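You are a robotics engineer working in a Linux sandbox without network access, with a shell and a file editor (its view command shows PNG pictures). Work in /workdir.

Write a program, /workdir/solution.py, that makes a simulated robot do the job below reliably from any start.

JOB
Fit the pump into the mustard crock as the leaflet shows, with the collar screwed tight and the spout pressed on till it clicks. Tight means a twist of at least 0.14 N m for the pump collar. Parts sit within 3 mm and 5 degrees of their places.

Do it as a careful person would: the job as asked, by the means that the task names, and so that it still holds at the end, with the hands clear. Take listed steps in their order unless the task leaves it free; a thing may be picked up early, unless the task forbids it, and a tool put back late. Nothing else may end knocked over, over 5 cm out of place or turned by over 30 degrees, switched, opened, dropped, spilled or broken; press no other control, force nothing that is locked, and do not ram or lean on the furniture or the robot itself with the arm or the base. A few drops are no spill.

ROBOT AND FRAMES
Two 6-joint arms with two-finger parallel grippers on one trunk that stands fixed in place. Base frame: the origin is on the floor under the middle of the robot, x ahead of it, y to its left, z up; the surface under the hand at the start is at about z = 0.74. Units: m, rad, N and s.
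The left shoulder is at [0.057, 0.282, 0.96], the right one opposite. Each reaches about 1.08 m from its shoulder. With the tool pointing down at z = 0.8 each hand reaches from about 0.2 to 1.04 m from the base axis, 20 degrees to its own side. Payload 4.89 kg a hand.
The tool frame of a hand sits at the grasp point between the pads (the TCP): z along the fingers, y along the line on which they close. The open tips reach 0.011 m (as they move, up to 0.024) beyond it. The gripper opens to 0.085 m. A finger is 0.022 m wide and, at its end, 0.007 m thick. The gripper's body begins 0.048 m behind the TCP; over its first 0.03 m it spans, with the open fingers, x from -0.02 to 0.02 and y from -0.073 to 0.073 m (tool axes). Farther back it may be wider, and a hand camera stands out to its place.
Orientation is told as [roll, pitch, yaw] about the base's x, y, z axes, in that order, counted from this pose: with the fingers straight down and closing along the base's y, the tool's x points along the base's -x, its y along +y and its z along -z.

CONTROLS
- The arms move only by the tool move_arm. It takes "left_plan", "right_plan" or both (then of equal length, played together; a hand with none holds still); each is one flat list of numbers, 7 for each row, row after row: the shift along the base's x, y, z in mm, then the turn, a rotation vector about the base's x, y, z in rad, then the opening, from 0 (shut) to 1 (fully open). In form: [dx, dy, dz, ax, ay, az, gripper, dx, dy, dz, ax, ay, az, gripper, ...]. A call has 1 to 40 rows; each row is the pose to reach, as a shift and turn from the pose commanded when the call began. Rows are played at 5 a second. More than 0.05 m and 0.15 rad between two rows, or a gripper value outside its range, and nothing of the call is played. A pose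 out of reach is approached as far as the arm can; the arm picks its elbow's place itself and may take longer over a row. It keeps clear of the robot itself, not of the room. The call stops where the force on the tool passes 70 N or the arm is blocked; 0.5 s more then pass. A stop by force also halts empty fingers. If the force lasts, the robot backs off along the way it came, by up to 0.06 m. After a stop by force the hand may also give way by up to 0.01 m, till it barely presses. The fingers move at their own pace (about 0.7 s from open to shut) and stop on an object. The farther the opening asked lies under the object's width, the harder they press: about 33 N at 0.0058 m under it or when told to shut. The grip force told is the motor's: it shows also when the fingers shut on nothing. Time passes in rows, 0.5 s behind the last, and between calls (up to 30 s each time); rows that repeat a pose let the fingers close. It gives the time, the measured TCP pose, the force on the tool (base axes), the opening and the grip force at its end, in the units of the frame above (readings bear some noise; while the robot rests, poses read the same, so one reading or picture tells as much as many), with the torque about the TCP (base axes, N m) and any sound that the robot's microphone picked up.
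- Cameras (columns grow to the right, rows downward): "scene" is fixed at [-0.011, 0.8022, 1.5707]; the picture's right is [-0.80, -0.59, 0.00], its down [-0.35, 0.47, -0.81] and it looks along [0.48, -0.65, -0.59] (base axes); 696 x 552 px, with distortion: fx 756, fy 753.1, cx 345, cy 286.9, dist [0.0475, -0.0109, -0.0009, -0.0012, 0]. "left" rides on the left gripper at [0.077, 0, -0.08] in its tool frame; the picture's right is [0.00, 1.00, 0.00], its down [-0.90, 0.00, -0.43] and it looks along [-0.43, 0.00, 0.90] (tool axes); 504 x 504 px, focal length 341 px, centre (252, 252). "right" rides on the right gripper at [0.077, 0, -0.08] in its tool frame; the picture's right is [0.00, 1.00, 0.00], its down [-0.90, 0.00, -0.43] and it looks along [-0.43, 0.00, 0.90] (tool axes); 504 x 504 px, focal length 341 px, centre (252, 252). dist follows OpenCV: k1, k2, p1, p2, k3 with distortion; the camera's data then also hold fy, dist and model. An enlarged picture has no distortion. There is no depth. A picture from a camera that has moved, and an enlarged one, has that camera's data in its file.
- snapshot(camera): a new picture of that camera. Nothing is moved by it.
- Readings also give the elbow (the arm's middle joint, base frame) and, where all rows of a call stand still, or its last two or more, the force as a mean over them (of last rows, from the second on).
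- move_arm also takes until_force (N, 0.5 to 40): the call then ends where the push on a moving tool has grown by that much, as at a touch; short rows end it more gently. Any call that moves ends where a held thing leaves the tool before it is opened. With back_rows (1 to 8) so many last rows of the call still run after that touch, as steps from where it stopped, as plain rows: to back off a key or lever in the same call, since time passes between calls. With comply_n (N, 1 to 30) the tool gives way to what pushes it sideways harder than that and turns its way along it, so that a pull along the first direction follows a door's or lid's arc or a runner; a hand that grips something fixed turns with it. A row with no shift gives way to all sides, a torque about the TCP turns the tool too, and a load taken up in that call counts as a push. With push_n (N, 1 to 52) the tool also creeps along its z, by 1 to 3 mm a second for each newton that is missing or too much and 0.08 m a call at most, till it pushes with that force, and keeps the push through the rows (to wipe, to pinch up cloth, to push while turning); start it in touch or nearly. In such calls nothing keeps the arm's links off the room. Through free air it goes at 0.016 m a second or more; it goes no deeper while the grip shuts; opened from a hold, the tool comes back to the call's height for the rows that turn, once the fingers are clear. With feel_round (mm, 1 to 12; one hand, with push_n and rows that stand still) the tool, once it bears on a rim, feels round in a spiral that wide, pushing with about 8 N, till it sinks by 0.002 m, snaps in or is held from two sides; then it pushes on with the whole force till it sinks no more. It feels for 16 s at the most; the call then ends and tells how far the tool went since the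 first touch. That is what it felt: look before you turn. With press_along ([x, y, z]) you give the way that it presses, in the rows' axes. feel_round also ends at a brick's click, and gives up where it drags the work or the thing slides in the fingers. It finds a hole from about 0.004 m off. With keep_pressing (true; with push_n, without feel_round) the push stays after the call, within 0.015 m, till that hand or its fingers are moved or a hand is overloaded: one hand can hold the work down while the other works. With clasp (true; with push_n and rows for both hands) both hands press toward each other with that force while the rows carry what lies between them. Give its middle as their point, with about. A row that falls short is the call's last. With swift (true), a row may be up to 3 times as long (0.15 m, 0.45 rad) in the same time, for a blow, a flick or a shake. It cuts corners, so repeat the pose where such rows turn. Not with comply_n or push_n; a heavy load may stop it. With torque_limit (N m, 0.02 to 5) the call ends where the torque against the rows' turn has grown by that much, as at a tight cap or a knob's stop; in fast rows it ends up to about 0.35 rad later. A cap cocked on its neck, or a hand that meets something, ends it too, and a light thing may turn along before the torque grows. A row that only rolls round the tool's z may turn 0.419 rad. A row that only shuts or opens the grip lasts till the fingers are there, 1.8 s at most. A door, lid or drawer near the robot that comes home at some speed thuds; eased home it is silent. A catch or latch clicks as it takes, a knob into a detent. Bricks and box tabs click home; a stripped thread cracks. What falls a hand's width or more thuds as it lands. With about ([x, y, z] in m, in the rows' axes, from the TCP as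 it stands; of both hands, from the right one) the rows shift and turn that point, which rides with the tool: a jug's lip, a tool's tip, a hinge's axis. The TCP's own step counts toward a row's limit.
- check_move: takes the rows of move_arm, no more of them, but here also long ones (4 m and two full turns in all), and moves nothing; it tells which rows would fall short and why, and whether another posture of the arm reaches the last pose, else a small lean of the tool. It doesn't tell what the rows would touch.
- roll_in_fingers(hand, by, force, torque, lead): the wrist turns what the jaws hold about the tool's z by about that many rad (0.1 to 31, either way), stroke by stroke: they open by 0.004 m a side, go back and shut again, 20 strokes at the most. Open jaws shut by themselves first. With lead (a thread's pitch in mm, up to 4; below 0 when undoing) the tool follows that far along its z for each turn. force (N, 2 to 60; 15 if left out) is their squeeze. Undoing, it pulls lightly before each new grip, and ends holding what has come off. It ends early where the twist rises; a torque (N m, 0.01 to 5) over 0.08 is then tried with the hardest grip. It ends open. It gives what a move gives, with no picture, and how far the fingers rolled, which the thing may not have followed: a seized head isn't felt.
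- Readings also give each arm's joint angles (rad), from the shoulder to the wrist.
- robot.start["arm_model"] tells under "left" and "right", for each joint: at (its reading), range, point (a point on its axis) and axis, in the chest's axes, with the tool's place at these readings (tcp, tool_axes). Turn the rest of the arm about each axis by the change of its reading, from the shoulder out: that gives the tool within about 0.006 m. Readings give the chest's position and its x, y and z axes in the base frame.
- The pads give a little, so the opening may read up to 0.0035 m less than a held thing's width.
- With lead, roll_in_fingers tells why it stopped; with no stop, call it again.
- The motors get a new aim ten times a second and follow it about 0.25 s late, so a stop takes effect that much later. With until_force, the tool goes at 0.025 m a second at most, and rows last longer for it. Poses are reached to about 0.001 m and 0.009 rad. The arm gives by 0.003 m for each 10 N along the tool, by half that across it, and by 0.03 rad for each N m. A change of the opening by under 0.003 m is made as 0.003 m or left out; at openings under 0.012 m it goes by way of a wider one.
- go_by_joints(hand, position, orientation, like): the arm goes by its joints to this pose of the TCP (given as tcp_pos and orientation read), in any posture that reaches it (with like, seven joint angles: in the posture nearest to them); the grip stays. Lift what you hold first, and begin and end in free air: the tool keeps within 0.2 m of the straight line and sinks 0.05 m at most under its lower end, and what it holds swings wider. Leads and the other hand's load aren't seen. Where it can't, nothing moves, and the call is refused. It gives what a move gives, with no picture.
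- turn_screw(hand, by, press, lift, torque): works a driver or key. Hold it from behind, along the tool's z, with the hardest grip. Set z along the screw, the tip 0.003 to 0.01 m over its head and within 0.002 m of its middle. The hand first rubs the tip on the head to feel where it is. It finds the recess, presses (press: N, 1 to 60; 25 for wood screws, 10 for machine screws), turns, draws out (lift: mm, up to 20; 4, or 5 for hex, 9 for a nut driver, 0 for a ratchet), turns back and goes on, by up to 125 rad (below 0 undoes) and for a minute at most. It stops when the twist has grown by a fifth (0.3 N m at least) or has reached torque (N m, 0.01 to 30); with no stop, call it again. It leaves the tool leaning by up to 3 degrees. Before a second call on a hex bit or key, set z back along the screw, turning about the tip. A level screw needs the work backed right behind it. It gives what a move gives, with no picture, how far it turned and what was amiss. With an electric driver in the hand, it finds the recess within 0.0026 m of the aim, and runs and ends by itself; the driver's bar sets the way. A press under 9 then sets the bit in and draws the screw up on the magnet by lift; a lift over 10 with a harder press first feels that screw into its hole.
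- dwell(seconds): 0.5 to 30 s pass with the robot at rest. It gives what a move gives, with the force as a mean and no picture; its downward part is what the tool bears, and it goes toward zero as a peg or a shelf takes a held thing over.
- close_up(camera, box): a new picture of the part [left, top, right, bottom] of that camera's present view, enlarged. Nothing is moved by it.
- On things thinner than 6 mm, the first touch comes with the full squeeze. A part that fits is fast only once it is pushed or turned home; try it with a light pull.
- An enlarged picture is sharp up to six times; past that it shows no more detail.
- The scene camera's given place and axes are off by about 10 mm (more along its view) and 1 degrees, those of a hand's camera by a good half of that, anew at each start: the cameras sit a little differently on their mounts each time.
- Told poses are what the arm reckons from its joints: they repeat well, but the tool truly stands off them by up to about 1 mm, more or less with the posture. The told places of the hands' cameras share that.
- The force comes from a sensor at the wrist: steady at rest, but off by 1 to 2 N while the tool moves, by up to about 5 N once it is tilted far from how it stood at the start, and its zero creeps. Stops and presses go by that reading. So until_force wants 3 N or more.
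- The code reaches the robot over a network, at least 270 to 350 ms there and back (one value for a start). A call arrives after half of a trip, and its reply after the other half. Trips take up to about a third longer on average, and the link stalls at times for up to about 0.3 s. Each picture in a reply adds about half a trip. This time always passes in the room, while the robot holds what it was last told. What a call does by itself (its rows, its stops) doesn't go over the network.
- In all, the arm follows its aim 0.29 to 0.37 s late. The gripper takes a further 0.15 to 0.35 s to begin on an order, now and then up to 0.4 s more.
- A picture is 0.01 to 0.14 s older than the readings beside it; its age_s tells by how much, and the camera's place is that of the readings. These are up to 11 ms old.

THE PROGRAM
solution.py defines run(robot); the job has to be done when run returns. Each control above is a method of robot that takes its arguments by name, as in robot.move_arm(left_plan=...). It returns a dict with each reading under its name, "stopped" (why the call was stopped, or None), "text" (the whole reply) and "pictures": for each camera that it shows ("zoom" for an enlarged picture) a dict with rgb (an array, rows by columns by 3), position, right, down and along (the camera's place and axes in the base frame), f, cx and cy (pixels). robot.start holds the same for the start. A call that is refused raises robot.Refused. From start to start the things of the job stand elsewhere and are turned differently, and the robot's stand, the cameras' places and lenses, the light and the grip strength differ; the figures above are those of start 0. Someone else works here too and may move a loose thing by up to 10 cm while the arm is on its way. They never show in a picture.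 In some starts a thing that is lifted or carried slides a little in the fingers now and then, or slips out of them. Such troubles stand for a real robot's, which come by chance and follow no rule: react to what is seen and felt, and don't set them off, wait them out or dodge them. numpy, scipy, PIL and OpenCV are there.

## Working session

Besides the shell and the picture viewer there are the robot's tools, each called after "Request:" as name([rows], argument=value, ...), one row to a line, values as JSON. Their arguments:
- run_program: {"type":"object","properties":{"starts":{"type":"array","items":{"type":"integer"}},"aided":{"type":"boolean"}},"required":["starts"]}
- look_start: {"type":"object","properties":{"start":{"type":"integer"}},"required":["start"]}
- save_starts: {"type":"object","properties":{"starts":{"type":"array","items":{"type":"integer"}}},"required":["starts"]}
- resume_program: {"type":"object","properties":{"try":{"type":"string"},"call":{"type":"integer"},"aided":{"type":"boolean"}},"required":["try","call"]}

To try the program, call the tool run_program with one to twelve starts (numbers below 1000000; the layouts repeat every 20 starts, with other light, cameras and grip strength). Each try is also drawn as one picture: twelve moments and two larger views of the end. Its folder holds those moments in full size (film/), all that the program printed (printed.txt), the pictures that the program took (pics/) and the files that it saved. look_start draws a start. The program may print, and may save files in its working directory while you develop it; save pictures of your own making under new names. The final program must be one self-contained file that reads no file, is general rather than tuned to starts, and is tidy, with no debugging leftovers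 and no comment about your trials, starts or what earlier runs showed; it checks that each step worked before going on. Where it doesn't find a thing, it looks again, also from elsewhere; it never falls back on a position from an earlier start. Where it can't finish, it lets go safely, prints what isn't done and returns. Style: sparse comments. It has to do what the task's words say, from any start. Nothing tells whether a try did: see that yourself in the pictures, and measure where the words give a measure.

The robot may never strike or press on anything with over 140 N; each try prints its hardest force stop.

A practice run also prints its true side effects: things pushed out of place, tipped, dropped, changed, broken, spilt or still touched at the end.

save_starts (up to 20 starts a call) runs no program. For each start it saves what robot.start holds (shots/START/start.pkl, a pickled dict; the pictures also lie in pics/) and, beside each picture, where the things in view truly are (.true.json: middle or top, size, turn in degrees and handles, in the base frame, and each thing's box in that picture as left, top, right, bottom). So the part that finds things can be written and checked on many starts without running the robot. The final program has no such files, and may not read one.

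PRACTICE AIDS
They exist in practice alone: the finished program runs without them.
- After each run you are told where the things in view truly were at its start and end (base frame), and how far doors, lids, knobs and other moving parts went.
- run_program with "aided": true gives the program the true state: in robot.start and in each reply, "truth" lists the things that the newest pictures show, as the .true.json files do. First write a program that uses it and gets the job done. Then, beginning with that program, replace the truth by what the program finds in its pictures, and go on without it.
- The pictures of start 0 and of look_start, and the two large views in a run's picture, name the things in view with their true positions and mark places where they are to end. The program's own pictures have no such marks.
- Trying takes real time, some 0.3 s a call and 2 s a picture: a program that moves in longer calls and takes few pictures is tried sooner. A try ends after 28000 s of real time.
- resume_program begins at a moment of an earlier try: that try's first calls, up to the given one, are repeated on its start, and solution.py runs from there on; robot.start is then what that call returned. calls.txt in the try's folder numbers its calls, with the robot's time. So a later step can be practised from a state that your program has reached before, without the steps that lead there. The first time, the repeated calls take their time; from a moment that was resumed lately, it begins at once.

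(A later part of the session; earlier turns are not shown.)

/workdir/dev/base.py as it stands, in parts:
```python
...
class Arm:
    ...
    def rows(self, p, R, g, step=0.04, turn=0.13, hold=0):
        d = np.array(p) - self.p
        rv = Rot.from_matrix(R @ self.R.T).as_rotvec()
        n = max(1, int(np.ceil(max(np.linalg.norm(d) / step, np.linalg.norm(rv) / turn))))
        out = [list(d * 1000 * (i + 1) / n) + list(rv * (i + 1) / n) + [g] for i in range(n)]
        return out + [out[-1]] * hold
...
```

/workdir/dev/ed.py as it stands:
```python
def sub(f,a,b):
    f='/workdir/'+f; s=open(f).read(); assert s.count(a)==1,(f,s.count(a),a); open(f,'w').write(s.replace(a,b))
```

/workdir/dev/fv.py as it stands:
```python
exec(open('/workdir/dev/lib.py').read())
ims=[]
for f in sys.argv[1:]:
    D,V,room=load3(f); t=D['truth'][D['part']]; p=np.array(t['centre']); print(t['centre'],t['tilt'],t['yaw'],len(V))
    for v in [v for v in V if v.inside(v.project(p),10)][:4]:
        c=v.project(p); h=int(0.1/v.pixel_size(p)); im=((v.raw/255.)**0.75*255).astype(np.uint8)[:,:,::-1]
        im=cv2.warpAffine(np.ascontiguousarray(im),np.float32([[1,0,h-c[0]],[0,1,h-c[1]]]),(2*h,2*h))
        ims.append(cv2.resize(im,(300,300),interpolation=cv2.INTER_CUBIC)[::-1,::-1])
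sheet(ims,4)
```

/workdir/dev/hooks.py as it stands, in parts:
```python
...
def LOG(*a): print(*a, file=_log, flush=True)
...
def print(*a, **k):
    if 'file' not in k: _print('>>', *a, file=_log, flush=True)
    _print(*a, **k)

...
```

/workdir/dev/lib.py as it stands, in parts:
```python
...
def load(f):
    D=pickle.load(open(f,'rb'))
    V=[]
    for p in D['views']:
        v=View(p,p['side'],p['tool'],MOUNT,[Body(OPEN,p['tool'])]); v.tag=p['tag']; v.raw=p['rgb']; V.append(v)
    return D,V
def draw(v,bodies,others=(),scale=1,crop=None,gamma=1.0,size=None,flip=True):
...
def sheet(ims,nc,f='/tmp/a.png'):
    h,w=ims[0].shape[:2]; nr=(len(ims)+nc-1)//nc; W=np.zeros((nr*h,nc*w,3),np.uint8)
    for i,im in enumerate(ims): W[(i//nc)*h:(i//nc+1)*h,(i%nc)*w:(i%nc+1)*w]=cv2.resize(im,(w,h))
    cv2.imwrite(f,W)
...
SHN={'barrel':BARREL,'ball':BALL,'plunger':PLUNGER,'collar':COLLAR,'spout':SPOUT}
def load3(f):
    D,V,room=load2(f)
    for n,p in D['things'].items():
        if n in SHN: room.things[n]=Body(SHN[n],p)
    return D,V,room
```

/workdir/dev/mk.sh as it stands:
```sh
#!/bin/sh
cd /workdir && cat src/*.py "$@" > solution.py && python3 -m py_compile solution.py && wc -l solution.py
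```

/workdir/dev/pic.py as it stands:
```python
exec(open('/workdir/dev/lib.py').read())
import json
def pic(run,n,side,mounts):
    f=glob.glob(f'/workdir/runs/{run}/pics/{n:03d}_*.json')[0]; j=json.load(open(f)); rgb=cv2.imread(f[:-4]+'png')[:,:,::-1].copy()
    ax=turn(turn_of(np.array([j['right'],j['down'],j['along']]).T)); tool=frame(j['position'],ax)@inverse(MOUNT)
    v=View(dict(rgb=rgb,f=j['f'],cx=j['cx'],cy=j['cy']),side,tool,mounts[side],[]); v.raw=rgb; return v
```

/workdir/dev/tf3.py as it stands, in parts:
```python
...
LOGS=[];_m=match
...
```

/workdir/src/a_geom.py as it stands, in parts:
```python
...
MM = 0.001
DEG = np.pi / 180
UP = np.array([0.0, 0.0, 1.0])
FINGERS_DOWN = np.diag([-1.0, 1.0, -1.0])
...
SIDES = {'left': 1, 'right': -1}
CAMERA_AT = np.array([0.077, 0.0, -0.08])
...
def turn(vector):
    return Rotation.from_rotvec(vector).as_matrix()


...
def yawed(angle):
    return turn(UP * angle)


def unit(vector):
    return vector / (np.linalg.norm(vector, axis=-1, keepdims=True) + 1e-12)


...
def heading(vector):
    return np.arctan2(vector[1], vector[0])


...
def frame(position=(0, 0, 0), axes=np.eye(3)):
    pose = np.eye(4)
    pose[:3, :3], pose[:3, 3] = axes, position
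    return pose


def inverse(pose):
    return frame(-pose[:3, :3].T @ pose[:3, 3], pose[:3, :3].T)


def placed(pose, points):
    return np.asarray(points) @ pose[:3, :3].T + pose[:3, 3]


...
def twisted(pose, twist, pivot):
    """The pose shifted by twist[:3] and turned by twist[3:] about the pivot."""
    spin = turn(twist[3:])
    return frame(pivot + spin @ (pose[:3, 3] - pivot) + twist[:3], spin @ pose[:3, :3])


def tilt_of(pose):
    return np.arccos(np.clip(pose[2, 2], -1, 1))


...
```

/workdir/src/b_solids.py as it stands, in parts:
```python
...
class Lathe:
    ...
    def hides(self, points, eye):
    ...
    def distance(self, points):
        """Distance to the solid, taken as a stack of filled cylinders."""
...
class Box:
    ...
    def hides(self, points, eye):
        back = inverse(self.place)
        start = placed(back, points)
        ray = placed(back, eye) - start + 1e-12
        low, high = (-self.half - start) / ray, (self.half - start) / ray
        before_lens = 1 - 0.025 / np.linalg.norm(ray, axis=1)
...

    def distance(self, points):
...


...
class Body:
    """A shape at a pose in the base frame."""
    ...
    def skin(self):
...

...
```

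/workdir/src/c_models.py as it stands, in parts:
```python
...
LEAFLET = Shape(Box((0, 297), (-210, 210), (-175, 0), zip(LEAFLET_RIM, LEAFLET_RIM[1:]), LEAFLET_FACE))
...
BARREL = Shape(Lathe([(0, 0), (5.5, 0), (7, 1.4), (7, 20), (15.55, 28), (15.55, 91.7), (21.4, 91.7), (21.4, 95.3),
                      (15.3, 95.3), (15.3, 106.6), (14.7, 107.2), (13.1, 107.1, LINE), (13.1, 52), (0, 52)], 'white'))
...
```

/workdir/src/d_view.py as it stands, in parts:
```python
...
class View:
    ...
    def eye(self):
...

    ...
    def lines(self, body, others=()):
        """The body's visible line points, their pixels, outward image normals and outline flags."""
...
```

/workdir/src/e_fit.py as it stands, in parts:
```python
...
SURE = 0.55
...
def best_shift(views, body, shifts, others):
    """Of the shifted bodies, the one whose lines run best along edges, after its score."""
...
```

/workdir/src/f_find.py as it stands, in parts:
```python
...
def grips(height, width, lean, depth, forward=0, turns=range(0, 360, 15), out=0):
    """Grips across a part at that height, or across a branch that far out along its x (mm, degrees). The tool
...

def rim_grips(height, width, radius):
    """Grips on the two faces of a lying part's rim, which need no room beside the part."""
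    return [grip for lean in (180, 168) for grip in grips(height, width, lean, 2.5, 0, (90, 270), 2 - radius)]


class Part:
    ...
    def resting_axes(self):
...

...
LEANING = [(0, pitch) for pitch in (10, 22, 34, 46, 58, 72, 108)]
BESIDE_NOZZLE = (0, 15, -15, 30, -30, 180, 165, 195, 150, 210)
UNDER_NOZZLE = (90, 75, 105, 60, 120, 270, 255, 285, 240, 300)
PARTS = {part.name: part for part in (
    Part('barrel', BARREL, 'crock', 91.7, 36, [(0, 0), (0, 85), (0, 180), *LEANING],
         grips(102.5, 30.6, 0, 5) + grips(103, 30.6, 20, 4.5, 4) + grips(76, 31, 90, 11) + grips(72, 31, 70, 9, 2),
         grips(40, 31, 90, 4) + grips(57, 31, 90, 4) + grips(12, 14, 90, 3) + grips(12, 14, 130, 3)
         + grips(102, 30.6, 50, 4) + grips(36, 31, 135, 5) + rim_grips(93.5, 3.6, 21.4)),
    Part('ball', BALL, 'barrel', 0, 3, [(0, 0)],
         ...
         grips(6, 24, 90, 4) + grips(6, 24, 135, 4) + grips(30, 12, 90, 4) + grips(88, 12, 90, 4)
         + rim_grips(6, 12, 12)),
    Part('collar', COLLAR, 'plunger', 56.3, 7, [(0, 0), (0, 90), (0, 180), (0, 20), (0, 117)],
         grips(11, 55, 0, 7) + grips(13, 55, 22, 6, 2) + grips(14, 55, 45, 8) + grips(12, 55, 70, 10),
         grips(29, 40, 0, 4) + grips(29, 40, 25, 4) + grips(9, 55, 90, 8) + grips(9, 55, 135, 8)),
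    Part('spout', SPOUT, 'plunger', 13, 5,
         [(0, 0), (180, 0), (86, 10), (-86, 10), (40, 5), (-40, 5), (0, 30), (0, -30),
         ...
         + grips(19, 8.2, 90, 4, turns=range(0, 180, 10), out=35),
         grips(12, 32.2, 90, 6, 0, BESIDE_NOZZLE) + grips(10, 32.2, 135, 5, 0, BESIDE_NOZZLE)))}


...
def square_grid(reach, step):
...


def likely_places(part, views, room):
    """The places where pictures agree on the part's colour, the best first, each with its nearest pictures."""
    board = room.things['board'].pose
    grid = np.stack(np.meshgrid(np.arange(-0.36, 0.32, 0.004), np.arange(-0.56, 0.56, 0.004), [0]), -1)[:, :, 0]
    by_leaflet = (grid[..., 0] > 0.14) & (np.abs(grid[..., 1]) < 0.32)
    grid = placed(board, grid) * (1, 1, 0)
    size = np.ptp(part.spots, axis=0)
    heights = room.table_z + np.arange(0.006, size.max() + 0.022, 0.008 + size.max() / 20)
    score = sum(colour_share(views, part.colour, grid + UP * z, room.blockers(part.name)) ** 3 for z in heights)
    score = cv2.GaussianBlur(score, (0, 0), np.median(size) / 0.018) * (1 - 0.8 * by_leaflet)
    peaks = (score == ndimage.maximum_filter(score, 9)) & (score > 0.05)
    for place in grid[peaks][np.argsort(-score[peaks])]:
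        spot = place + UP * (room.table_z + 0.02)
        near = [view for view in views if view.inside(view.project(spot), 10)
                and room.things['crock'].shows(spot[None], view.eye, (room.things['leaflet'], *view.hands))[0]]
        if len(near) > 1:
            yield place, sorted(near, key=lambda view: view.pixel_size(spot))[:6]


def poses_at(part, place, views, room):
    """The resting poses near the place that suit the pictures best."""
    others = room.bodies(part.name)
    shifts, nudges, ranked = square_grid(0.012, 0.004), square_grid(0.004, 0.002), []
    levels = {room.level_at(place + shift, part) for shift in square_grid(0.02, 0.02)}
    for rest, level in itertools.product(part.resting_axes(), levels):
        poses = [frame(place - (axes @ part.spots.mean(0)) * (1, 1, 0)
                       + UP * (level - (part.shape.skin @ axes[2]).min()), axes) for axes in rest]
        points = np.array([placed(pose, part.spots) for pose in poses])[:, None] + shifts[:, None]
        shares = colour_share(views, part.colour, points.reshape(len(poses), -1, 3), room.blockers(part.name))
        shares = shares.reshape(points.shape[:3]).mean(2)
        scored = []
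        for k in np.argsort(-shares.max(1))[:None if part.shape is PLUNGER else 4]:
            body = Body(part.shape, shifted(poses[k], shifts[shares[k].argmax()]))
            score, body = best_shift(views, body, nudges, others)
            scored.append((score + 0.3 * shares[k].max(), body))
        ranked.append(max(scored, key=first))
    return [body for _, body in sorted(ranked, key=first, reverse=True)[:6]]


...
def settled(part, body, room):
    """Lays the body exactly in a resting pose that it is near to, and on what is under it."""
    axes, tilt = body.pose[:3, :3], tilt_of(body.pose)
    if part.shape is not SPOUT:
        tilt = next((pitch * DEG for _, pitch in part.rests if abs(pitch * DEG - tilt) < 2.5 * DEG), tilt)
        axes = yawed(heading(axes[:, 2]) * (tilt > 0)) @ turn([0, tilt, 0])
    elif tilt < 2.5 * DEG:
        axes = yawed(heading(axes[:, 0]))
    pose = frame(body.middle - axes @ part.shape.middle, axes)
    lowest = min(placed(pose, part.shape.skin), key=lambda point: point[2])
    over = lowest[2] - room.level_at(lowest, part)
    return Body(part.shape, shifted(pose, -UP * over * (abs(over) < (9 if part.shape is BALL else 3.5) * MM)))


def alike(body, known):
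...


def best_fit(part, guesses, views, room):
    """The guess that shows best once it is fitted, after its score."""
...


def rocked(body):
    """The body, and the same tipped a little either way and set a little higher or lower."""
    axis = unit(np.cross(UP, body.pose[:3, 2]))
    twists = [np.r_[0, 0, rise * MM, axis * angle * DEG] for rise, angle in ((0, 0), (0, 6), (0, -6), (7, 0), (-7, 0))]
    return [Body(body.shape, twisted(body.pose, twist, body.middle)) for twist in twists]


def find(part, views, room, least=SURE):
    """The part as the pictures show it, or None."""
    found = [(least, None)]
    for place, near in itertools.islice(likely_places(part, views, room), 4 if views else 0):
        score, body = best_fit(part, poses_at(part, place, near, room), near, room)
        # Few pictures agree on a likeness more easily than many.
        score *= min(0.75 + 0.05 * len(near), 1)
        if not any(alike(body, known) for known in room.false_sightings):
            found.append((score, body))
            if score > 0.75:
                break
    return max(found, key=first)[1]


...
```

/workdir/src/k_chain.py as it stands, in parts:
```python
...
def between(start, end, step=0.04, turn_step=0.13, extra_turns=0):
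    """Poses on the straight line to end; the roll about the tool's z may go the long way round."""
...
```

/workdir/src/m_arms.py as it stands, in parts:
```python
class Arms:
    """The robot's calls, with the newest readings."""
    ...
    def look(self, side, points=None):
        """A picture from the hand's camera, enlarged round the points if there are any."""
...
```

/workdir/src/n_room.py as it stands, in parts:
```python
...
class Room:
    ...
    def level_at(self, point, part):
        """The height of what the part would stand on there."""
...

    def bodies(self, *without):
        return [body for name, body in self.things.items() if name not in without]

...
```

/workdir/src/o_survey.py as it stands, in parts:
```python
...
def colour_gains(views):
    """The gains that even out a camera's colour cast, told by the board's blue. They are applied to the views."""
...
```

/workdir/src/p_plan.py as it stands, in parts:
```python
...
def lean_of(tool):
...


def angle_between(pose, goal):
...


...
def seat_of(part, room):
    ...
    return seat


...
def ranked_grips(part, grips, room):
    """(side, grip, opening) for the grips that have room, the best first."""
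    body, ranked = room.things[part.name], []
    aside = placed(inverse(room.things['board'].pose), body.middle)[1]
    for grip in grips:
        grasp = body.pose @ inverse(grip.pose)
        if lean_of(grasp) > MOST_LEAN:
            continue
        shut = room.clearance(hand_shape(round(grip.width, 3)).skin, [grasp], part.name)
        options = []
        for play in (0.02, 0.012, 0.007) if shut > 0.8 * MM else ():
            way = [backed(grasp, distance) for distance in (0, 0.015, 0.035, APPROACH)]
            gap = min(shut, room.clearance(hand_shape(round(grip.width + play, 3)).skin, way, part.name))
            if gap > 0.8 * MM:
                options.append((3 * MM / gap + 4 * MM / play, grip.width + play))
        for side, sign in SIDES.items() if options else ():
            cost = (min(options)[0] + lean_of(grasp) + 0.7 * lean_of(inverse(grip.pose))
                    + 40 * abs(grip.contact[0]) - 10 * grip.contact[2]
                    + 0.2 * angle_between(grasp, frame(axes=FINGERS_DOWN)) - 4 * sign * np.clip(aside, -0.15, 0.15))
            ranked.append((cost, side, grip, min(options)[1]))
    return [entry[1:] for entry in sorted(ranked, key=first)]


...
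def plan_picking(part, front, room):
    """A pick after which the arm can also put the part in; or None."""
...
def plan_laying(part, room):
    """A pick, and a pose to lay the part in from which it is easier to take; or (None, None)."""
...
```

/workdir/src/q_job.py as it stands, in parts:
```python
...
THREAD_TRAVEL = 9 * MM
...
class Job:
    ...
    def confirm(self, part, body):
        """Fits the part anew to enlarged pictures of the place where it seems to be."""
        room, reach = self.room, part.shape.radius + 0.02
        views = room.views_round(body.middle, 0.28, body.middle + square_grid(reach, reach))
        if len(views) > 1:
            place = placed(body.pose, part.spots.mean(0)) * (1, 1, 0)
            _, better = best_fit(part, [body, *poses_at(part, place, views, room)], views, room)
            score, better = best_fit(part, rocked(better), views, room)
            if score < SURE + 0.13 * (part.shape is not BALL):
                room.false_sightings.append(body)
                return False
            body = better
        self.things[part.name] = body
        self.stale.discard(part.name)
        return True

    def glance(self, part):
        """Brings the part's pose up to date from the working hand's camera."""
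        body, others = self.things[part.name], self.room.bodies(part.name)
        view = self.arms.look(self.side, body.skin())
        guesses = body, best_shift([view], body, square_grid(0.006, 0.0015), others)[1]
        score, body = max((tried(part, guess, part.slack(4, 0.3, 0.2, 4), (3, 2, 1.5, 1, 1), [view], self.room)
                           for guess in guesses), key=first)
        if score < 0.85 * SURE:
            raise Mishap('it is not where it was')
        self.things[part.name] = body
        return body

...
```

View /tmp/b.png

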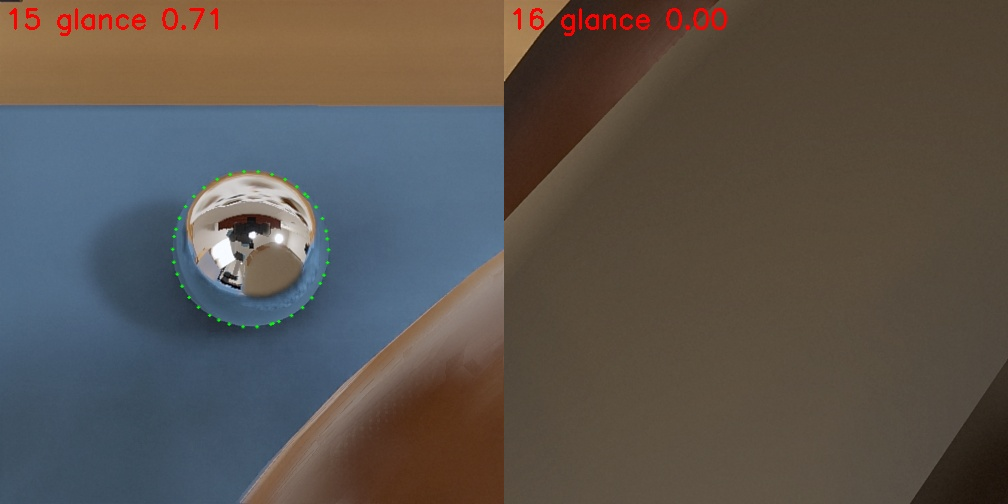

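View /tmp/a.png

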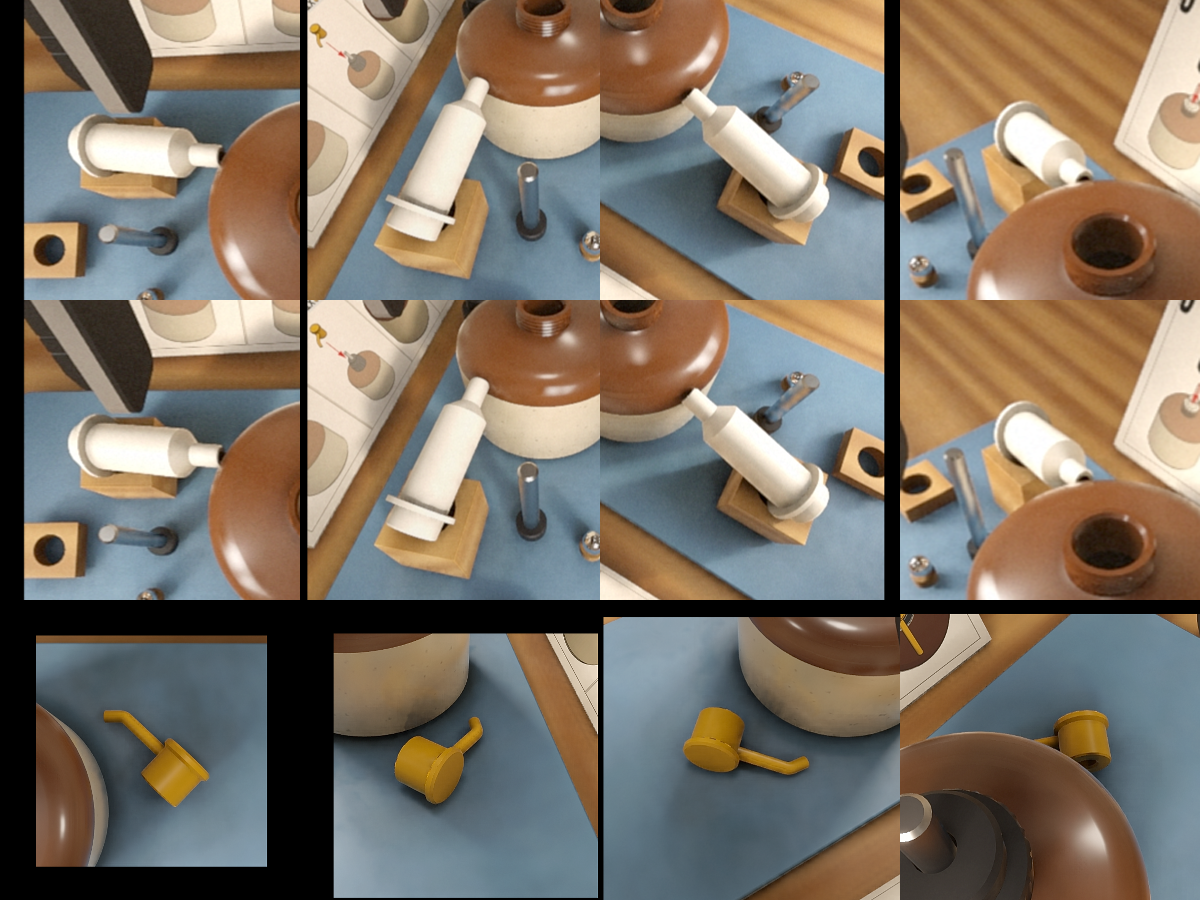

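```bash
cd /workdir; python3 - <<'E'
import glob,re,collections,os
C=collections.Counter(); n=0; rows=[]
for d in sorted(glob.glob('runs/0[23]*_start*')):
    f=d+'/log.txt'
    if os.path.exists(f):
        L=open(f).read().split('\n'); n+=1
        for i,l in enumerate(L):
            if 'slipped out' in l and l.startswith('>>') and not any('DROPPED' in x for x in L[max(i-3,0):i]):
                p=l.split()[1][:-1]; C[p]+=1
                m=re.search(r'\[ *([-\d.]+) +([-\d.]+) +([-\d.]+) *\] \[',L[i-1])
                rows.append((p,m and round(float(m[3])),d[5:]))
    elif os.path.exists(d+'/printed.txt'):
        n+=1
        for l in open(d+'/printed.txt'):
            if 'slipped out' in l: C[l.split(':')[0]]+=1; rows.append((l.split(':')[0],None,d[5:]))
print(n,C)
for p in C: print(p,[r[1] for r in rows if r[0]==p])
print(collections.Counter(collections.Counter(r[2] for r in rows).values()))
E
```

```text
120 Counter({'barrel': 18, 'plunger': 7, 'spout': 4, 'ball': 1})
spout [837, 837, None, None]
barrel [912, 956, 922, 897, 923, 1032, 922, 897, 923, 910, None, None, None, None, 898, 925, 916, 822]
plunger [894, 878, 894, None, 895, 796, 894]
ball [954]
Counter({1: 17, 2: 5, 3: 1})
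```

```bash
cd /workdir; cat > /tmp/e.py <<'E'
exec(open('/workdir/dev/ed.py').read())
sub('src/q_job.py',"""        view = self.arms.look(self.side, body.skin())
        guesses =""","""        view = self.arms.look(self.side, body.skin())
        if len(view.lines(body, others)[0]) < 0.3 * len(view.lines(body)[0]):
            return body
        guesses =""")
sub('src/q_job.py','''"""Brings the part's pose up to date from the working hand's camera."""''','''"""Brings the part's pose up to date from the working hand's camera, unless something is in between."""''')
sub('src/n_room.py',"""    def bodies(self, *without):""","""    def levels_near(self, place, part):
        levels = {self.level_at(place + shift, part) for shift in square_grid(0.02, 0.02)}
        stands = self.things['stands'].skin()
        stands = stands[np.linalg.norm((stands - place)[:, :2], axis=1) < 0.02]
        return levels | {stands[:, 2].max()} if len(stands) else levels

    def bodies(self, *without):""")
sub('src/f_find.py',"""    levels = {room.level_at(place + shift, part) for shift in square_grid(0.02, 0.02)}
    for rest, level in itertools.product(part.resting_axes(), levels):""","""    for rest, level in itertools.product(part.resting_axes(), room.levels_near(place, part)):""")
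sub('src/p_plan.py',"""        for side, sign in SIDES.items() if options else ():
            cost = (min(options)[0] + lean_of(grasp) + 0.7 * lean_of(inverse(grip.pose))
                    + 40 * abs(grip.contact[0]) - 10 * grip.contact[2]
                    + 0.2 * angle_between(grasp, frame(axes=FINGERS_DOWN)) - 4 * sign * np.clip(aside, -0.15, 0.15))
            ranked.append((cost, side, grip, min(options)[1]))
""","""        if options:
            squeeze, opening = min(options)
            blind = room.things['crock'].hides(placed(body.pose, [grip.contact]), placed(grasp, CAMERA_AT))[0]
            cost = (squeeze + blind + lean_of(grasp) + 0.2 * angle_between(grasp, frame(axes=FINGERS_DOWN))
                    + 0.7 * lean_of(inverse(grip.pose)) + 40 * abs(grip.contact[0]) - 10 * grip.contact[2])
            ranked += [(cost - 4 * sign * np.clip(aside, -0.15, 0.15), side, grip, opening)
                       for side, sign in SIDES.items()]
""")
E
python3 /tmp/e.py; cat dev/tf3.py; cat > dev/tf4.py <<'E'
# find on dumped view sets: tf4.py files...
exec(open('/workdir/dev/lib.py').read())
import os
exec(open('/workdir/dev/rs.py').read().split("if __name__")[0])
cache={}
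for f in sys.argv[1:]:
    D,V,room=load3(f); run=f.split('/')[-2]
    if 'leaflet' in D['things'] and np.abs(D['things']['leaflet']-D['things']['board']).max()>1e-6: room.things['leaflet']=Body(LEAFLET,D['things']['leaflet'])
    for s in SIDES:
        vs=[v for v in V if v.side==s]
        if vs: colour_gains(vs)
    part=PARTS[D['part']]; t=D['truth'].get(D['part'],{}); LOGS.clear(); t0=time.time()
    print(f,len(V),V[0].f,t.get('centre'),t.get('tilt'),[(p[:2]*1000).round() for p,_ in itertools.islice(likely_places(part,V,room),5)])
    b=find(part,V,room,0.8*SURE)
    print('   ',b and (b.middle*1000,round(tilt_of(b.pose)/DEG)),[round(float(l[0]),2) for l in LOGS if l[1] is b],f'{time.time()-t0:.0f}s',flush=True)
E
OMP_NUM_THREADS=1 python3 dev/tf4.py runs/034_start608/find0{5,8,9}.pkl runs/034_start608/find12.pkl; grep -n -A12 "DROPPED plunger" runs/034_start601/log.txt | cut -c1-150
```

```text
exec(open('/workdir/dev/lib.py').read())
CEN={'barrel': (0, 0, .0535), 'ball': (0, 0, .008), 'plunger': (0, 0, .046), 'collar': (0, 0, .0175), 'spout': (.0235, 0, .015)}
LOGS=[];_m=match
def match(part,body,views,room):
    m=_m(part,body,views,room); LOGS.append((m,body)); return m
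for f in sys.argv[1:]:
    D,V,room=load3(f); n=D['part']; Z='Z' if V[0].f>400 else ''; room.things.pop(n,None); LOGS.clear(); t0=time.time()
    b=find(PARTS[n],V,room); t=D['truth'][n]
    print(f[9:-4],n,len(V),Z,np.array(t['centre']),t['tilt'],'->',None if b is None else f"{(placed(b.pose,CEN[n])-t['centre'])/MM} {tilt_of(b.pose)/DEG:.0f}",np.array(sorted(l[0] for l in LOGS)[::-1][:4]),f'{time.time()-t0:.0f}s',flush=True)
runs/034_start608/find05.pkl 4 341.1 [0.686, 0.051, 0.825] 105 [array([685.,  39.]), array([778., -21.]), array([777.,  43.]), array([ 774., -181.]), array([689.,  99.])]
    (array([796.69,  31.21, 772.63]), 58) [0.47] 5s
runs/034_start608/find08.pkl 4 341.1 [0.686, 0.051, 0.825] 105 [array([685.,  39.]), array([778., -21.]), array([777.,  43.]), array([ 774., -181.]), array([689.,  99.])]
    (array([796.69,  31.21, 772.63]), 58) [0.47] 5s
runs/034_start608/find09.pkl 16 341.1 [0.686, 0.051, 0.825] 105 [array([693.,  39.]), array([778., -69.]), array([778.,  -5.]), array([ 778., -129.]), array([ 778., -169.])]
    (array([792.9 ,  14.44, 775.05]), 72) [0.49] 8s
runs/034_start608/find12.pkl 16 341.1 [0.686, 0.051, 0.825] 105 [array([693.,  39.]), array([778., -69.]), array([778.,  -5.]), array([ 778., -129.]), array([ 778., -169.])]
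    (array([792.9 ,  14.44, 775.05]), 72) [0.49] 8s
40:>> DROPPED plunger from [ 393.6  138.8 1000.6]
41->> plunger: it slipped out of the fingers
42-  measure o21 seat plunger 2 m0.30 moved [-8.2  2.3 15.3] 4 off [-7.5  3.1 15.3] err [ 378.4 -166.5  142.2] tilt 3.8/90 | guide [-0.1 -0.1  0.4]  e
43-  looked again None err [-0.7 -0.   0.4] tilt 0.2/0 ['ball', 'barrel']
44->> confirm find10 0.08 err [   2.4 -245.1   20.9] tilt 69.2/90
45->> confirm find11 0.08 err [   0.8 -245.3   16.8] tilt 67.5/90
46->> confirm find13 0.11 err [  6.3 -66.9  33.8] tilt 46.0/90
47->> confirm find14 0.09 err [  5.9 -68.   33.8] tilt 46.0/90
48->> confirm find17 0.38 err [ 478.5 -298.1   15. ] tilt 97.2/90
49->> confirm find18 0.45 err [ 477.5 -296.3    7.4] tilt 100.6/90
50-located plunger it shows nowhere else  None
51->> plunger: it shows nowhere else
52-  measure o23 seat plunger 2 m0.32 moved [-7.   2.  15.9] 3 off [-6.   2.  15.9] err [ 379.1 -167.3  142.9] tilt 2.8/90 | guide [-0.1 -0.   0.4]  e
```

```bash
cd /workdir; cat > /tmp/e.py <<'E'
exec(open('/workdir/dev/ed.py').read())
sub('src/n_room.py',"""    def levels_near(self, place, part):
""","""    def levels_near(self, place, part):
        \"\"\"The heights that the part may lie at; on a stand it may have sunk into the hole a little.\"\"\"
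""")
sub('src/n_room.py',"""        return levels | {stands[:, 2].max()} if len(stands) else levels
""","""        return levels | {stands[:, 2].max() - sunk for sunk in (0, 0.01) if len(stands)}
""")
E
python3 /tmp/e.py; OMP_NUM_THREADS=1 python3 dev/tf4.py runs/034_start608/find0{5,8,9}.pkl runs/034_start608/find12.pkl; sed -i 's/np.arange(-0.36, 0.32, 0.004)/np.arange(-0.44, 0.32, 0.004)/' src/f_find.py;  OMP_NUM_THREADS=1 python3 dev/tf4.py runs/034_start601/find{09,12,15,16,19}.pkl; python3 dev/fv.py runs/034_start601/find{09,19}.pkl
```

```text
runs/034_start608/find05.pkl 4 341.1 [0.686, 0.051, 0.825] 105 [array([685.,  39.]), array([778., -21.]), array([777.,  43.]), array([ 774., -181.]), array([689.,  99.])]
    (array([796.69,  31.21, 772.63]), 58) [0.47] 5s
runs/034_start608/find08.pkl 4 341.1 [0.686, 0.051, 0.825] 105 [array([685.,  39.]), array([778., -21.]), array([777.,  43.]), array([ 774., -181.]), array([689.,  99.])]
    (array([796.69,  31.21, 772.63]), 58) [0.47] 5s
runs/034_start608/find09.pkl 16 341.1 [0.686, 0.051, 0.825] 105 [array([693.,  39.]), array([778., -69.]), array([778.,  -5.]), array([ 778., -129.]), array([ 778., -169.])]
    (array([792.9 ,  14.44, 775.05]), 72) [0.49] 8s
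runs/034_start608/find12.pkl 16 341.1 [0.686, 0.051, 0.825] 105 [array([693.,  39.]), array([778., -69.]), array([778.,  -5.]), array([ 778., -129.]), array([ 778., -169.])]
    (array([792.9 ,  14.44, 775.05]), 72) [0.49] 8s
runs/034_start601/find09.pkl 16 341.1 [0.209, 0.154, 0.746] 90 [array([644., 105.]), array([ 568., -199.]), array([ 584., -159.]), array([664.,  13.]), array([ 684., -167.])]
    (array([617.65,  -1.77, 774.66]), 82) [0.57] 30s
runs/034_start601/find12.pkl 16 341.1 [0.209, 0.154, 0.746] 90 [array([644., 105.]), array([ 568., -199.]), array([ 584., -159.]), array([664.,  13.]), array([ 684., -167.])]
    (array([617.65,  -1.77, 774.66]), 82) [0.57] 30s
runs/034_start601/find15.pkl 16 341.1 [0.209, 0.154, 0.746] 90 [array([644., 105.]), array([ 568., -199.]), array([ 584., -159.]), array([664.,  13.]), array([ 684., -167.])]
    (array([617.65,  -1.77, 774.66]), 82) [0.57] 30s
runs/034_start601/find16.pkl 16 341.1 [0.209, 0.154, 0.746] 90 [array([ 584., -187.]), array([672., 141.]), array([ 644., -159.]), array([ 692., -159.])]
    (array([ 683.44, -132.71,  761.2 ]), 94) [0.45] 36s
runs/034_start601/find19.pkl 16 341.1 [0.209, 0.154, 0.746] 90 [array([ 584., -187.]), array([672., 141.]), array([ 644., -159.]), array([ 692., -159.])]
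    (array([ 683.44, -132.71,  761.2 ]), 94) [0.45] 39s
[0.209, 0.154, 0.746] 90 91.0 16
[0.209, 0.154, 0.746] 90 91.0 16
```

```bash
cd /workdir; cat > /tmp/t.py <<'E'
exec(open('/workdir/dev/rs.py').read().split("if __name__")[0])
D,V,room=load3('/workdir/runs/034_start608/find05.pkl'); room.things['leaflet']=Body(LEAFLET,D['things']['leaflet'])
colour_gains(V); part=PARTS['barrel']
place,near=next(likely_places(part,V,room)); print(room.levels_near(place,part))
P=poses_at(part,place,near,room)
for b in P: print(b.middle*1000,tilt_of(b.pose)/DEG,heading(b.pose[:3,2])/DEG)
LOGS.clear(); best_fit(part,P,near,room)
for l in LOGS: print(l[0],l[1].middle*1000,tilt_of(l[1].pose)/DEG,heading(l[1].pose[:3,2])/DEG)
ims=[]
for h in (80,85,90,95,100):
    ax=yawed(h*DEG)@turn([0,105*DEG,0]); b=Body(BARREL,frame(np.array([0.686,0.051,0.825])-ax@BARREL.middle,ax))
    s,b=best_fit(part,[b],near,room); print(h,s,b.middle*1000,tilt_of(b.pose)/DEG,heading(b.pose[:3,2])/DEG)
sheet([draw(v,[b],size=300,crop=0.08) for v in near]+[draw(v,[P[0]],size=300,crop=0.08) for v in near],4)
E
OMP_NUM_THREADS=1 python3 /tmp/t.py
```

```text
{np.float64(0.7521845310191975)}
[693.45  38.38 802.8 ] 21.999999999999996 150.0
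[662.85  32.24 798.44] 34.000000000000014 22.500000000000004
[696.83  20.33 792.42] 45.99999999999999 112.5
[705.86  35.91 784.63] 58.00000000000001 165.0
[691.56  38.99 805.14] 9.999999999999975 -172.5
[683.33  32.96 805.78] 180.0 0.0
0.4102165 [693.07  37.56 802.8 ] 22.000000000000032 145.878968388798
0.33891582 [663.82  31.53 798.44] 34.00000000000001 24.128621941717327
0.35648718 [695.93  18.71 792.42] 45.99999999999999 109.70985049766544
0.3298698 [707.16  35.36 784.63] 58.00000000000001 163.10923770995026
0.38319373 [691.39  39.73 805.14] 10.000000000000012 -171.04234612377869
0.35920227 [683.76  33.1  805.78] 180.0 -0.5749754568119779
80 0.9287813 [685.48  50.61 824.95] 105.20862162183951 80.69330786705486
85 0.9298675 [685.48  50.6  824.95] 105.21467425576543 80.69924990141529
90 0.89069194 [685.41  50.69 824.89] 108.0 80.93504200931868
95 0.49984223 [685.84  51.36 825.91] 108.00000000000001 90.54946710348987
100 0.39517307 [685.53  50.63 825.31] 108.0 99.00924893868978
```

```bash
cd /workdir; cat > /tmp/e.py <<'E'
exec(open('/workdir/dev/ed.py').read())
sub('src/n_room.py',"axis=1) < 0.02]","axis=1) < 0.8 * part.shape.radius]")
sub('src/f_find.py',"""        if not any(alike(body, known) for known in room.false_sightings):
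""","""        buried = min(room.things[name].distance(body.skin()) for name in ('crock', 'leaflet')) < -0.012
        if not buried and not any(alike(body, known) for known in room.false_sightings):
""")
E
python3 /tmp/e.py; OMP_NUM_THREADS=1 python3 dev/tf4.py runs/034_start608/find0{5,9}.pkl runs/034_start601/find09.pkl
```

```text
runs/034_start608/find05.pkl 4 341.1 [0.686, 0.051, 0.825] 105 [array([685.,  39.]), array([778., -21.]), array([777.,  43.]), array([ 774., -181.]), array([689.,  99.])]
    (array([687.57,  60.24, 821.47]), 82) [0.57] 6s
runs/034_start608/find09.pkl 16 341.1 [0.686, 0.051, 0.825] 105 [array([693.,  39.]), array([778., -69.]), array([778.,  -5.]), array([ 778., -129.]), array([ 778., -169.])]
    (array([687.24,  39.04, 824.27]), 72) [0.52] 10s
runs/034_start601/find09.pkl 16 341.1 [0.209, 0.154, 0.746] 90 [array([644., 105.]), array([ 568., -199.]), array([ 584., -159.]), array([664.,  13.]), array([ 684., -167.])]
    None [] 32s
```

```bash
cd /workdir; cat > /tmp/e.py <<'E'
exec(open('/workdir/dev/ed.py').read())
s=open('/workdir/src/f_find.py').read()
a=s.index('def rocked'); b=s.index('def find(')
open('/tmp/rocked.py','w').write(s[a:b])
sub('src/f_find.py',s[a:b],'''def varied(part, body, views, room):
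    """The body, and the best of the same tipped a little or turned end for end, and shifted to suit."""
    axis = unit(np.cross(UP, body.pose[:3, 2]))
    steps = itertools.product(range(-24, 25, 2), range(-4, 5, 2), range(-12, 13, 2))
    shifts = np.array(list(steps)) @ np.array([np.cross(axis, UP), axis, UP]) * MM
    poses = [twisted(body.pose, np.r_[0, 0, 0, axis * (end + tip) * DEG], body.middle)
             for end in (0, 180) for tip in (0, 6, -6, 12, -12)]
    scored = [best_shift(views, Body(body.shape, pose), shifts, room.bodies(part.name)) for pose in poses]
    return [body, *(each for _, each in sorted(scored, key=first)[-4:])]


''')
sub('src/q_job.py',"rocked(better)","varied(part, better, views, room)")
E
python3 /tmp/e.py; cat > dev/tv.py <<'E'
exec(open('/workdir/dev/lib.py').read()); exec(open('/tmp/rocked.py').read())
CEN={'barrel': (0, 0, .0535), 'ball': (0, 0, .008), 'plunger': (0, 0, .046), 'collar': (0, 0, .0175), 'spout': (.0235, 0, .015)}
k=int(sys.argv[1]); seen=set(); n=0
for run in sorted(glob.glob('/workdir/runs/02[6-9]_start*')+glob.glob('/workdir/runs/03*_start*'))[k::2]:
  for f in sorted(glob.glob(run+'/find*.pkl')):
    D=pickle.load(open(f,'rb'))
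    if D['views'][0]['f']<400 or D['part'] not in D['truth']: continue
    t=D['truth'][D['part']]; key=(run,D['part'],tuple(t['centre']))
    if key in seen: continue
    D,V,room=load3(f); part=PARTS[D['part']]; room.things.pop(part.name,None)
    if np.abs(D['things']['leaflet']-D['things']['board']).max()>1e-6: room.things['leaflet']=Body(LEAFLET,D['things']['leaflet'])
    else: room.things.pop('leaflet')
    A=sum(np.eye(3)-np.outer(v.pose[:3,2],v.pose[:3,2]) for v in V); c=np.linalg.solve(A,sum((np.eye(3)-np.outer(v.pose[:3,2],v.pose[:3,2]))@v.eye for v in V))
    if np.linalg.norm(c-t['centre'])>0.04: continue
    seen.add(key); colour_gains(V)
    if part.name=='plunger': continue
    _,b=best_fit(part,poses_at(part,c*(1,1,0),V,room),V,room); out=[]
    for G in (rocked(b),varied(part,b,V,room)):
        s,bb=best_fit(part,G,V,room); out.append((round(float(s),2),round(float(np.linalg.norm(placed(bb.pose,CEN[part.name])-t['centre'])/MM),1),round(tilt_of(bb.pose)/DEG)))
    n+=1
    if max(o[1] for o in out)>2.5 or abs(out[0][0]-out[1][0])>0.03: print(f[14:],part.name,t['tilt'],out,flush=True)
print(n)
E
(OMP_NUM_THREADS=1 timeout 560 python3 dev/tv.py 0 > /tmp/o0 2>&1 & OMP_NUM_THREADS=1 timeout 560 python3 dev/tv.py 1 > /tmp/o1 2>&1; wait); cat /tmp/o0 /tmp/o1
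```

```text
034_start608/find104.pkl barrel 105 [(0.55, 7.5, 77), (0.84, 0.8, 105)]
55
034_start609/find06.pkl barrel 8 [(0.81, 0.6, 7), (0.68, 0.9, 10)]
50
```

```bash
cd /workdir; cat > /tmp/e.py <<'E'
exec(open('/workdir/dev/ed.py').read())
sub('src/f_find.py',"""        tilt = next((pitch * DEG for _, pitch in part.rests if abs(pitch * DEG - tilt) < 2.5 * DEG), tilt)
""","""        exact = [rest[1] * DEG for rest in part.rests if rest not in LEANING]
        tilt = next((pitch for pitch in exact if abs(pitch - tilt) < 2.5 * DEG), tilt)
""")
E
python3 /tmp/e.py; cat > dev/tw.py <<'E'
# share of parts lying close to something that have a grip
exec(open('/workdir/dev/lib.py').read())
D,V,room0=load3('/workdir/runs/034_start610/find18.pkl'); room0.things['leaflet']=Body(LEAFLET,D['things']['leaflet'])
for n in PARTS: room0.things.pop(n,None)
B=room0.things['board'].pose
exec(open('/tmp/extra.py').read())
for n,rest in CASES:
    rng=np.random.default_rng(0)
    part=PARTS[n]; room=copy.copy(room0); room.things=dict(room0.things)
    for m in PARTS:
        if m==n: break
        if m!='ball': room.things[m]=Body(SHN[m],frame(seat_of(PARTS[m],room)))
    N=0; res=[]; bad=[]
    while N<50:
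        ax=Rotation.from_euler('xyz',(*rest,rng.uniform(0,360)),True).as_matrix()
        p=placed(B,(rng.uniform(-0.12,0.12),rng.uniform(-0.05 if n!='spout' else 0.0,0.22)*(1 if n in('barrel','plunger','ball') else -1),0))
        b=Body(part.shape,frame(p-UP*(part.shape.skin@ax[2]).min()-ax@part.shape.middle*(1,1,0),ax))
        ds={k:x.distance(b.skin()) for k,x in room.things.items() if k not in(n,'board')}
        if not 0<min(ds.values())<0.02: continue
        room.things[n]=b; N+=1
        r=[bool(ranked_grips(part,part.grips+part.spare_grips,room))]
        r+=[r[0] or bool(ranked_grips(part,g,room)) for g in EXTRA.get(n,[])]; res.append(r)
        if not any(r): bad.append(' '.join(f'{k[:3]}{d*1000:.0f}' for k,d in ds.items() if d<0.045))
    print(n,rest,np.mean(res,0),np.any(res,1).mean(),bad[:12],flush=True)
E
cat > /tmp/extra.py <<'E'
A=range(0,360,15)
def faces(height,width,out,depth,leans=range(90,271,15)): return [g for lean in leans for g in grips(height,width,lean,depth,0,(90,270),out)]
EXTRA={'barrel':[grips(40,31,55,4)+grips(40,31,125,4)+grips(80,31,55,4)+grips(80,31,125,4), grips(12,14,55,3), rim_grips(93.5,3.6,21.4)+[g for l in (150,135) for g in grips(93.5,3.6,l,2.5,0,(90,270),-19.4)]],
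 'plunger':[grips(40,12,50,3)+grips(40,12,130,3),grips(6,24,45,4), grips(85,12,130,3)],
 'collar':[grips(13,55,35,4)+grips(29,40,45,4),grips(9,55,55,8)+grips(27,40,90,4)+grips(27,40,55,4), [g for l in range(0,181,15) for g in grips(17.5,35,l,14,0,(90,270),0.001)]],
 'spout':[[g for l in (50,130) for g in grips(19,8.2,l,4,turns=range(0,180,10),out=42)], [g for l in range(0,181,15) for g in grips(15,30,l,4,0,(90,270),0.001)], grips(8,32.2,55,4,0,UNDER_NOZZLE)+grips(6,32.2,130,4,0,UNDER_NOZZLE)+grips(6,32.2,90,4,0,UNDER_NOZZLE), grips(26.6,36.5,25,4,0,BESIDE_NOZZLE+(45,-45,135,225))+grips(26.6,36.5,50,4,0,BESIDE_NOZZLE), grips(28,36.5,40,3,0,UNDER_NOZZLE)],
 'ball':[]}
import os
CASES=[[('barrel',(0,85)),('plunger',(0,94.3)),('plunger',(0,0)),('ball',(0,0)),('barrel',(0,0))],[('collar',(0,0)),('collar',(0,180)),('collar',(0,90)),('spout',(0,0)),('spout',(86,10)),('spout',(180,0))]][int(sys.argv[1])]
E
(OMP_NUM_THREADS=1 timeout 560 python3 dev/tw.py 0 > /tmp/o0 2>&1 & OMP_NUM_THREADS=1 timeout 560 python3 dev/tw.py 1 > /tmp/o1 2>&1; wait); cat /tmp/o0 /tmp/o1
```

```text
barrel (0, 85) [1. 1. 1. 1.] 1.0 []
plunger (0, 94.3) [0.92 0.92 0.92 0.92] 0.92 ['cro2', 'sta4 cup17 cro41', 'cro0', 'cro3']
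plunger (0, 0) [1. 1. 1. 1.] 1.0 []
ball (0, 0) [0.94] 0.94 ['sta1 cro39', 'sta1 cro37', 'sta13 cro35']
barrel (0, 0) [1. 1. 1. 1.] 1.0 []
collar (0, 0) [1. 1. 1. 1.] 1.0 []
collar (0, 180) [0.8 0.8 0.8 0.8] 0.8 ['lea34 cro13', 'lea29 cro19', 'lea38 cro0', 'lea43 cro3', 'lea41 cro1', 'lea34 cro4', 'lea35 cro4', 'lea36 cro11', 'lea39 cro1', 'lea35 cro5']
collar (0, 90) [0.74 0.86 0.92 0.96] 0.98 ['lea38 cro5']
spout (0, 0) [0.92 0.94 0.92 0.92 0.96 0.96] 0.98 ['cro2']
spout (86, 10) [0.78 0.84 0.9  0.92 0.78 0.88] 0.94 ['cro1', 'lea35 cro17', 'cro2']
spout (180, 0) [0.9  0.92 0.9  0.92 0.9  0.9 ] 0.94 ['cro1', 'lea30 cro10', 'lea34 cro18']
```

```bash
cd /workdir; cat > /tmp/e.py <<'E'
exec(open('/workdir/dev/ed.py').read())
sub('src/f_find.py','''def rim_grips(height, width, radius):
    """Grips on the two faces of a lying part's rim, which need no room beside the part."""
    return [grip for lean in (180, 168) for grip in grips(height, width, lean, 2.5, 0, (90, 270), 2 - radius)]
''','''def face_grips(height, width, leans, depth, out):
    """Grips that close along a lying part's axis, and so need no room beside it."""
    return [grip for lean in leans for grip in grips(height, width, lean, depth, 0, (90, 270), out)]
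''')
sub('src/f_find.py',"rim_grips(93.5, 3.6, 21.4)","face_grips(93.5, 3.6, (180, 168), 2.5, -19.4)")
sub('src/f_find.py',"rim_grips(6, 12, 12)","face_grips(6, 12, (180, 168, 150), 2.5, -10)")
sub('src/f_find.py',"""grips(9, 55, 90, 8) + grips(9, 55, 135, 8)),""","""grips(9, 55, 90, 8) + grips(9, 55, 135, 8)
         + grips(9, 55, 55, 8) + grips(30, 40, 55, 4)),""")
sub('src/f_find.py',"""grips(10, 32.2, 135, 5, 0, BESIDE_NOZZLE)))}""","""grips(10, 32.2, 135, 5, 0, BESIDE_NOZZLE)
         + grips(19, 8.2, 50, 4, turns=range(0, 180, 10), out=42) + face_grips(15, 30, range(30, 181, 15), 4, -2)))}""")
E
python3 /tmp/e.py; cat > /tmp/t.py <<'E'
exec(open('/workdir/dev/rs.py').read().split("if __name__")[0])
class R: start=None
def fake(room):
    S=pickle.load(open('/workdir/shots/0/start.pkl','rb')); r=R(); r.start=S; a=Arms(r); a.in_reach=lambda *x:True; room.arms=a
for f in ('034_start610/find17','034_start608/find104','034_start611/find11'):
    D,V,room=load3(f'/workdir/runs/{f}.pkl'); room.things['leaflet']=Body(LEAFLET,D['things']['leaflet']); fake(room)
    colour_gains(V); part=PARTS[D['part']]; b=find(part,V,room,0.3); b=best_fit(part,varied(part,b,V,room),V,room)[1]; room.things[part.name]=b
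    print(f,part.name,b.middle*1000,tilt_of(b.pose)/DEG,D['truth'][part.name]['centre'],len(ranked_grips(part,part.grips,room)),len(ranked_grips(part,part.spare_grips,room)))
    for p in (plan_picking(part,np.pi,room),plan_laying(part,room)[0]): print('  ',p and (p.side,p.grip.width,p.opening,p.grip.contact,lean_of(b.pose@inverse(p.grip.pose))/DEG,(b.pose@inverse(p.grip.pose))[:3,0]))
E
OMP_NUM_THREADS=1 python3 /tmp/t.py
```

```text
034_start610/find17 spout [684.71 -67.45 764.79] 85.54620404588209 [0.684, -0.067, 0.764] 0 8
   None
   ('right', 0.03, 0.05, array([-0.  ,  0.  ,  0.01]), np.float64(33.52113814304318), array([-0.55, -0.63, -0.55]))
034_start608/find104 barrel [685.88  50.5  825.37] 105.49201693648568 [0.686, 0.051, 0.825] 8 60
   ('left', 0.031, 0.051000000000000004, array([0.  , 0.  , 0.07]), np.float64(35.49201693648566), array([-0.13, -0.8 ,  0.58]))
   ('left', 0.031, 0.051000000000000004, array([0.  , 0.  , 0.06]), np.float64(15.49201693648566), array([-0.16, -0.95,  0.27]))
034_start611/find11 ball [688.32  -8.73 760.07] 0.0 [0.689, -0.009, 0.76] 66 0
   ('left', 0.016, 0.036000000000000004, array([0.  , 0.  , 0.01]), np.float64(0.0), array([0.71, 0.71, 0.  ]))
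   ('left', 0.016, 0.036000000000000004, array([0.  , 0.  , 0.01]), np.float64(0.0), array([0.71, 0.71, 0.  ]))
```

```bash
cd /workdir; cat > dev/preset.py <<'E'

# for resumed tries: takes the parts that the truth shows on the crock as seated
_prep = Job.prepare
def _prep2(self):
    _loc = Job.locate; Job.locate = lambda *a: None
    _prep(self); Job.locate = _loc
    c = self.things['crock'].pose[:3, 3]
    on = [n for n in PARTS if n in _T and np.hypot(*(np.array(_T[n]['centre'][:2]) - c[:2])) < 0.005]
    names = list(PARTS)[:max([list(PARTS).index(n) + 1 for n in on], default=0)]
    for n in names:
        self.seated.add(n); self.things.pop(n, None)
        if n != 'ball': self.things[n] = Body(PARTS[n].shape, frame(seat_of(PARTS[n], self.room) - UP * THREAD_TRAVEL * (n == 'collar')))
    if 'collar' in names: Job.tighten = lambda *a: None
    LOG('>> preset', names)
Job.prepare = _prep2
E
dev/mk.sh dev/hooks.py dev/preset.py; for s in 608 610 611; do echo $s; grep -E "^==|DROPPED|left the tool" runs/034_start$s/log.txt | cut -c1-80; done; grep -n "" runs/034_start608/calls.txt | sed -n 52,72p; awk '$2>280 && $2<296' runs/034_start611/calls.txt; ls runs/034_start610/pics | grep -c png
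```

```text
1885 solution.py
608
>> DROPPED barrel from [ 645.8  -57.3 1028.6]
== barrel the barrel went wrong too often at 4116 s
610
>> DROPPED barrel from [ 643.7   53.4 1024.9]
== barrel None at 373 s
== ball None at 431 s
>> DROPPED plunger from [587.5 119.1 959.5]
== plunger None at 591 s
>> DROPPED collar from [ 725.7 -134.4  986.9]
== collar None at 755 s
== collar None at 891 s
>> DROPPED spout from [616.6 -80.3 907.8]
== spout the spout went wrong too often at 3162 s
611
>> DROPPED barrel from [ 605.3    0.7 1004.5]
== barrel None at 251 s
   [286] stop left stopped in row 27 (left hand): the held thing left the tool; 
== ball the ball went wrong too often at 2078 s
52:52 90.2 s check_move
53:53 93.7 s move_arm
54:54 94.1 s close_up
55:55 95.6 s move_arm
56:56 98.5 s move_arm
57:57 98.9 s close_up
58:58 101.3 s move_arm
59:59 103.7 s move_arm
60:60 104.1 s check_move
61:61 108.2 s move_arm
62:62 111.2 s move_arm
63:63 113.4 s move_arm
64:64 114.5 s move_arm
65:65 116.1 s move_arm
66:66 116.7 s check_move
67:67 120.1 s move_arm
68:68 120.4 s snapshot
69:69 120.9 s check_move
70:70 124.3 s move_arm
71:71 124.9 s check_move
72:72 128.3 s move_arm
152 285.7 s move_arm
153 287.4 s move_arm
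154 288.0 s check_move
155 291.6 s move_arm
156 291.9 s snapshot
157 292.5 s check_move
158 295.9 s move_arm
486
```

```bash
cd /workdir; awk '$2>891 && $2<935' runs/034_start610/calls.txt | tr '\n' ';'
```

```text
444 891.1 s move_arm;445 891.5 s close_up;446 892.0 s close_up;447 893.0 s check_move;448 896.9 s move_arm;449 897.2 s check_move;450 901.0 s move_arm;451 901.7 s check_move;452 902.1 s check_move;453 905.3 s move_arm;454 905.6 s close_up;455 907.2 s move_arm;456 910.2 s move_arm;457 910.6 s close_up;458 913.1 s move_arm;459 915.5 s move_arm;460 915.9 s check_move;461 918.0 s move_arm;462 921.0 s move_arm;463 923.1 s move_arm;464 924.4 s move_arm;465 926.0 s move_arm;466 926.4 s check_move;467 929.8 s move_arm;468 930.4 s check_move;469 934.0 s move_arm;470 934.3 s snapshot;471 934.9 s check_move;
```

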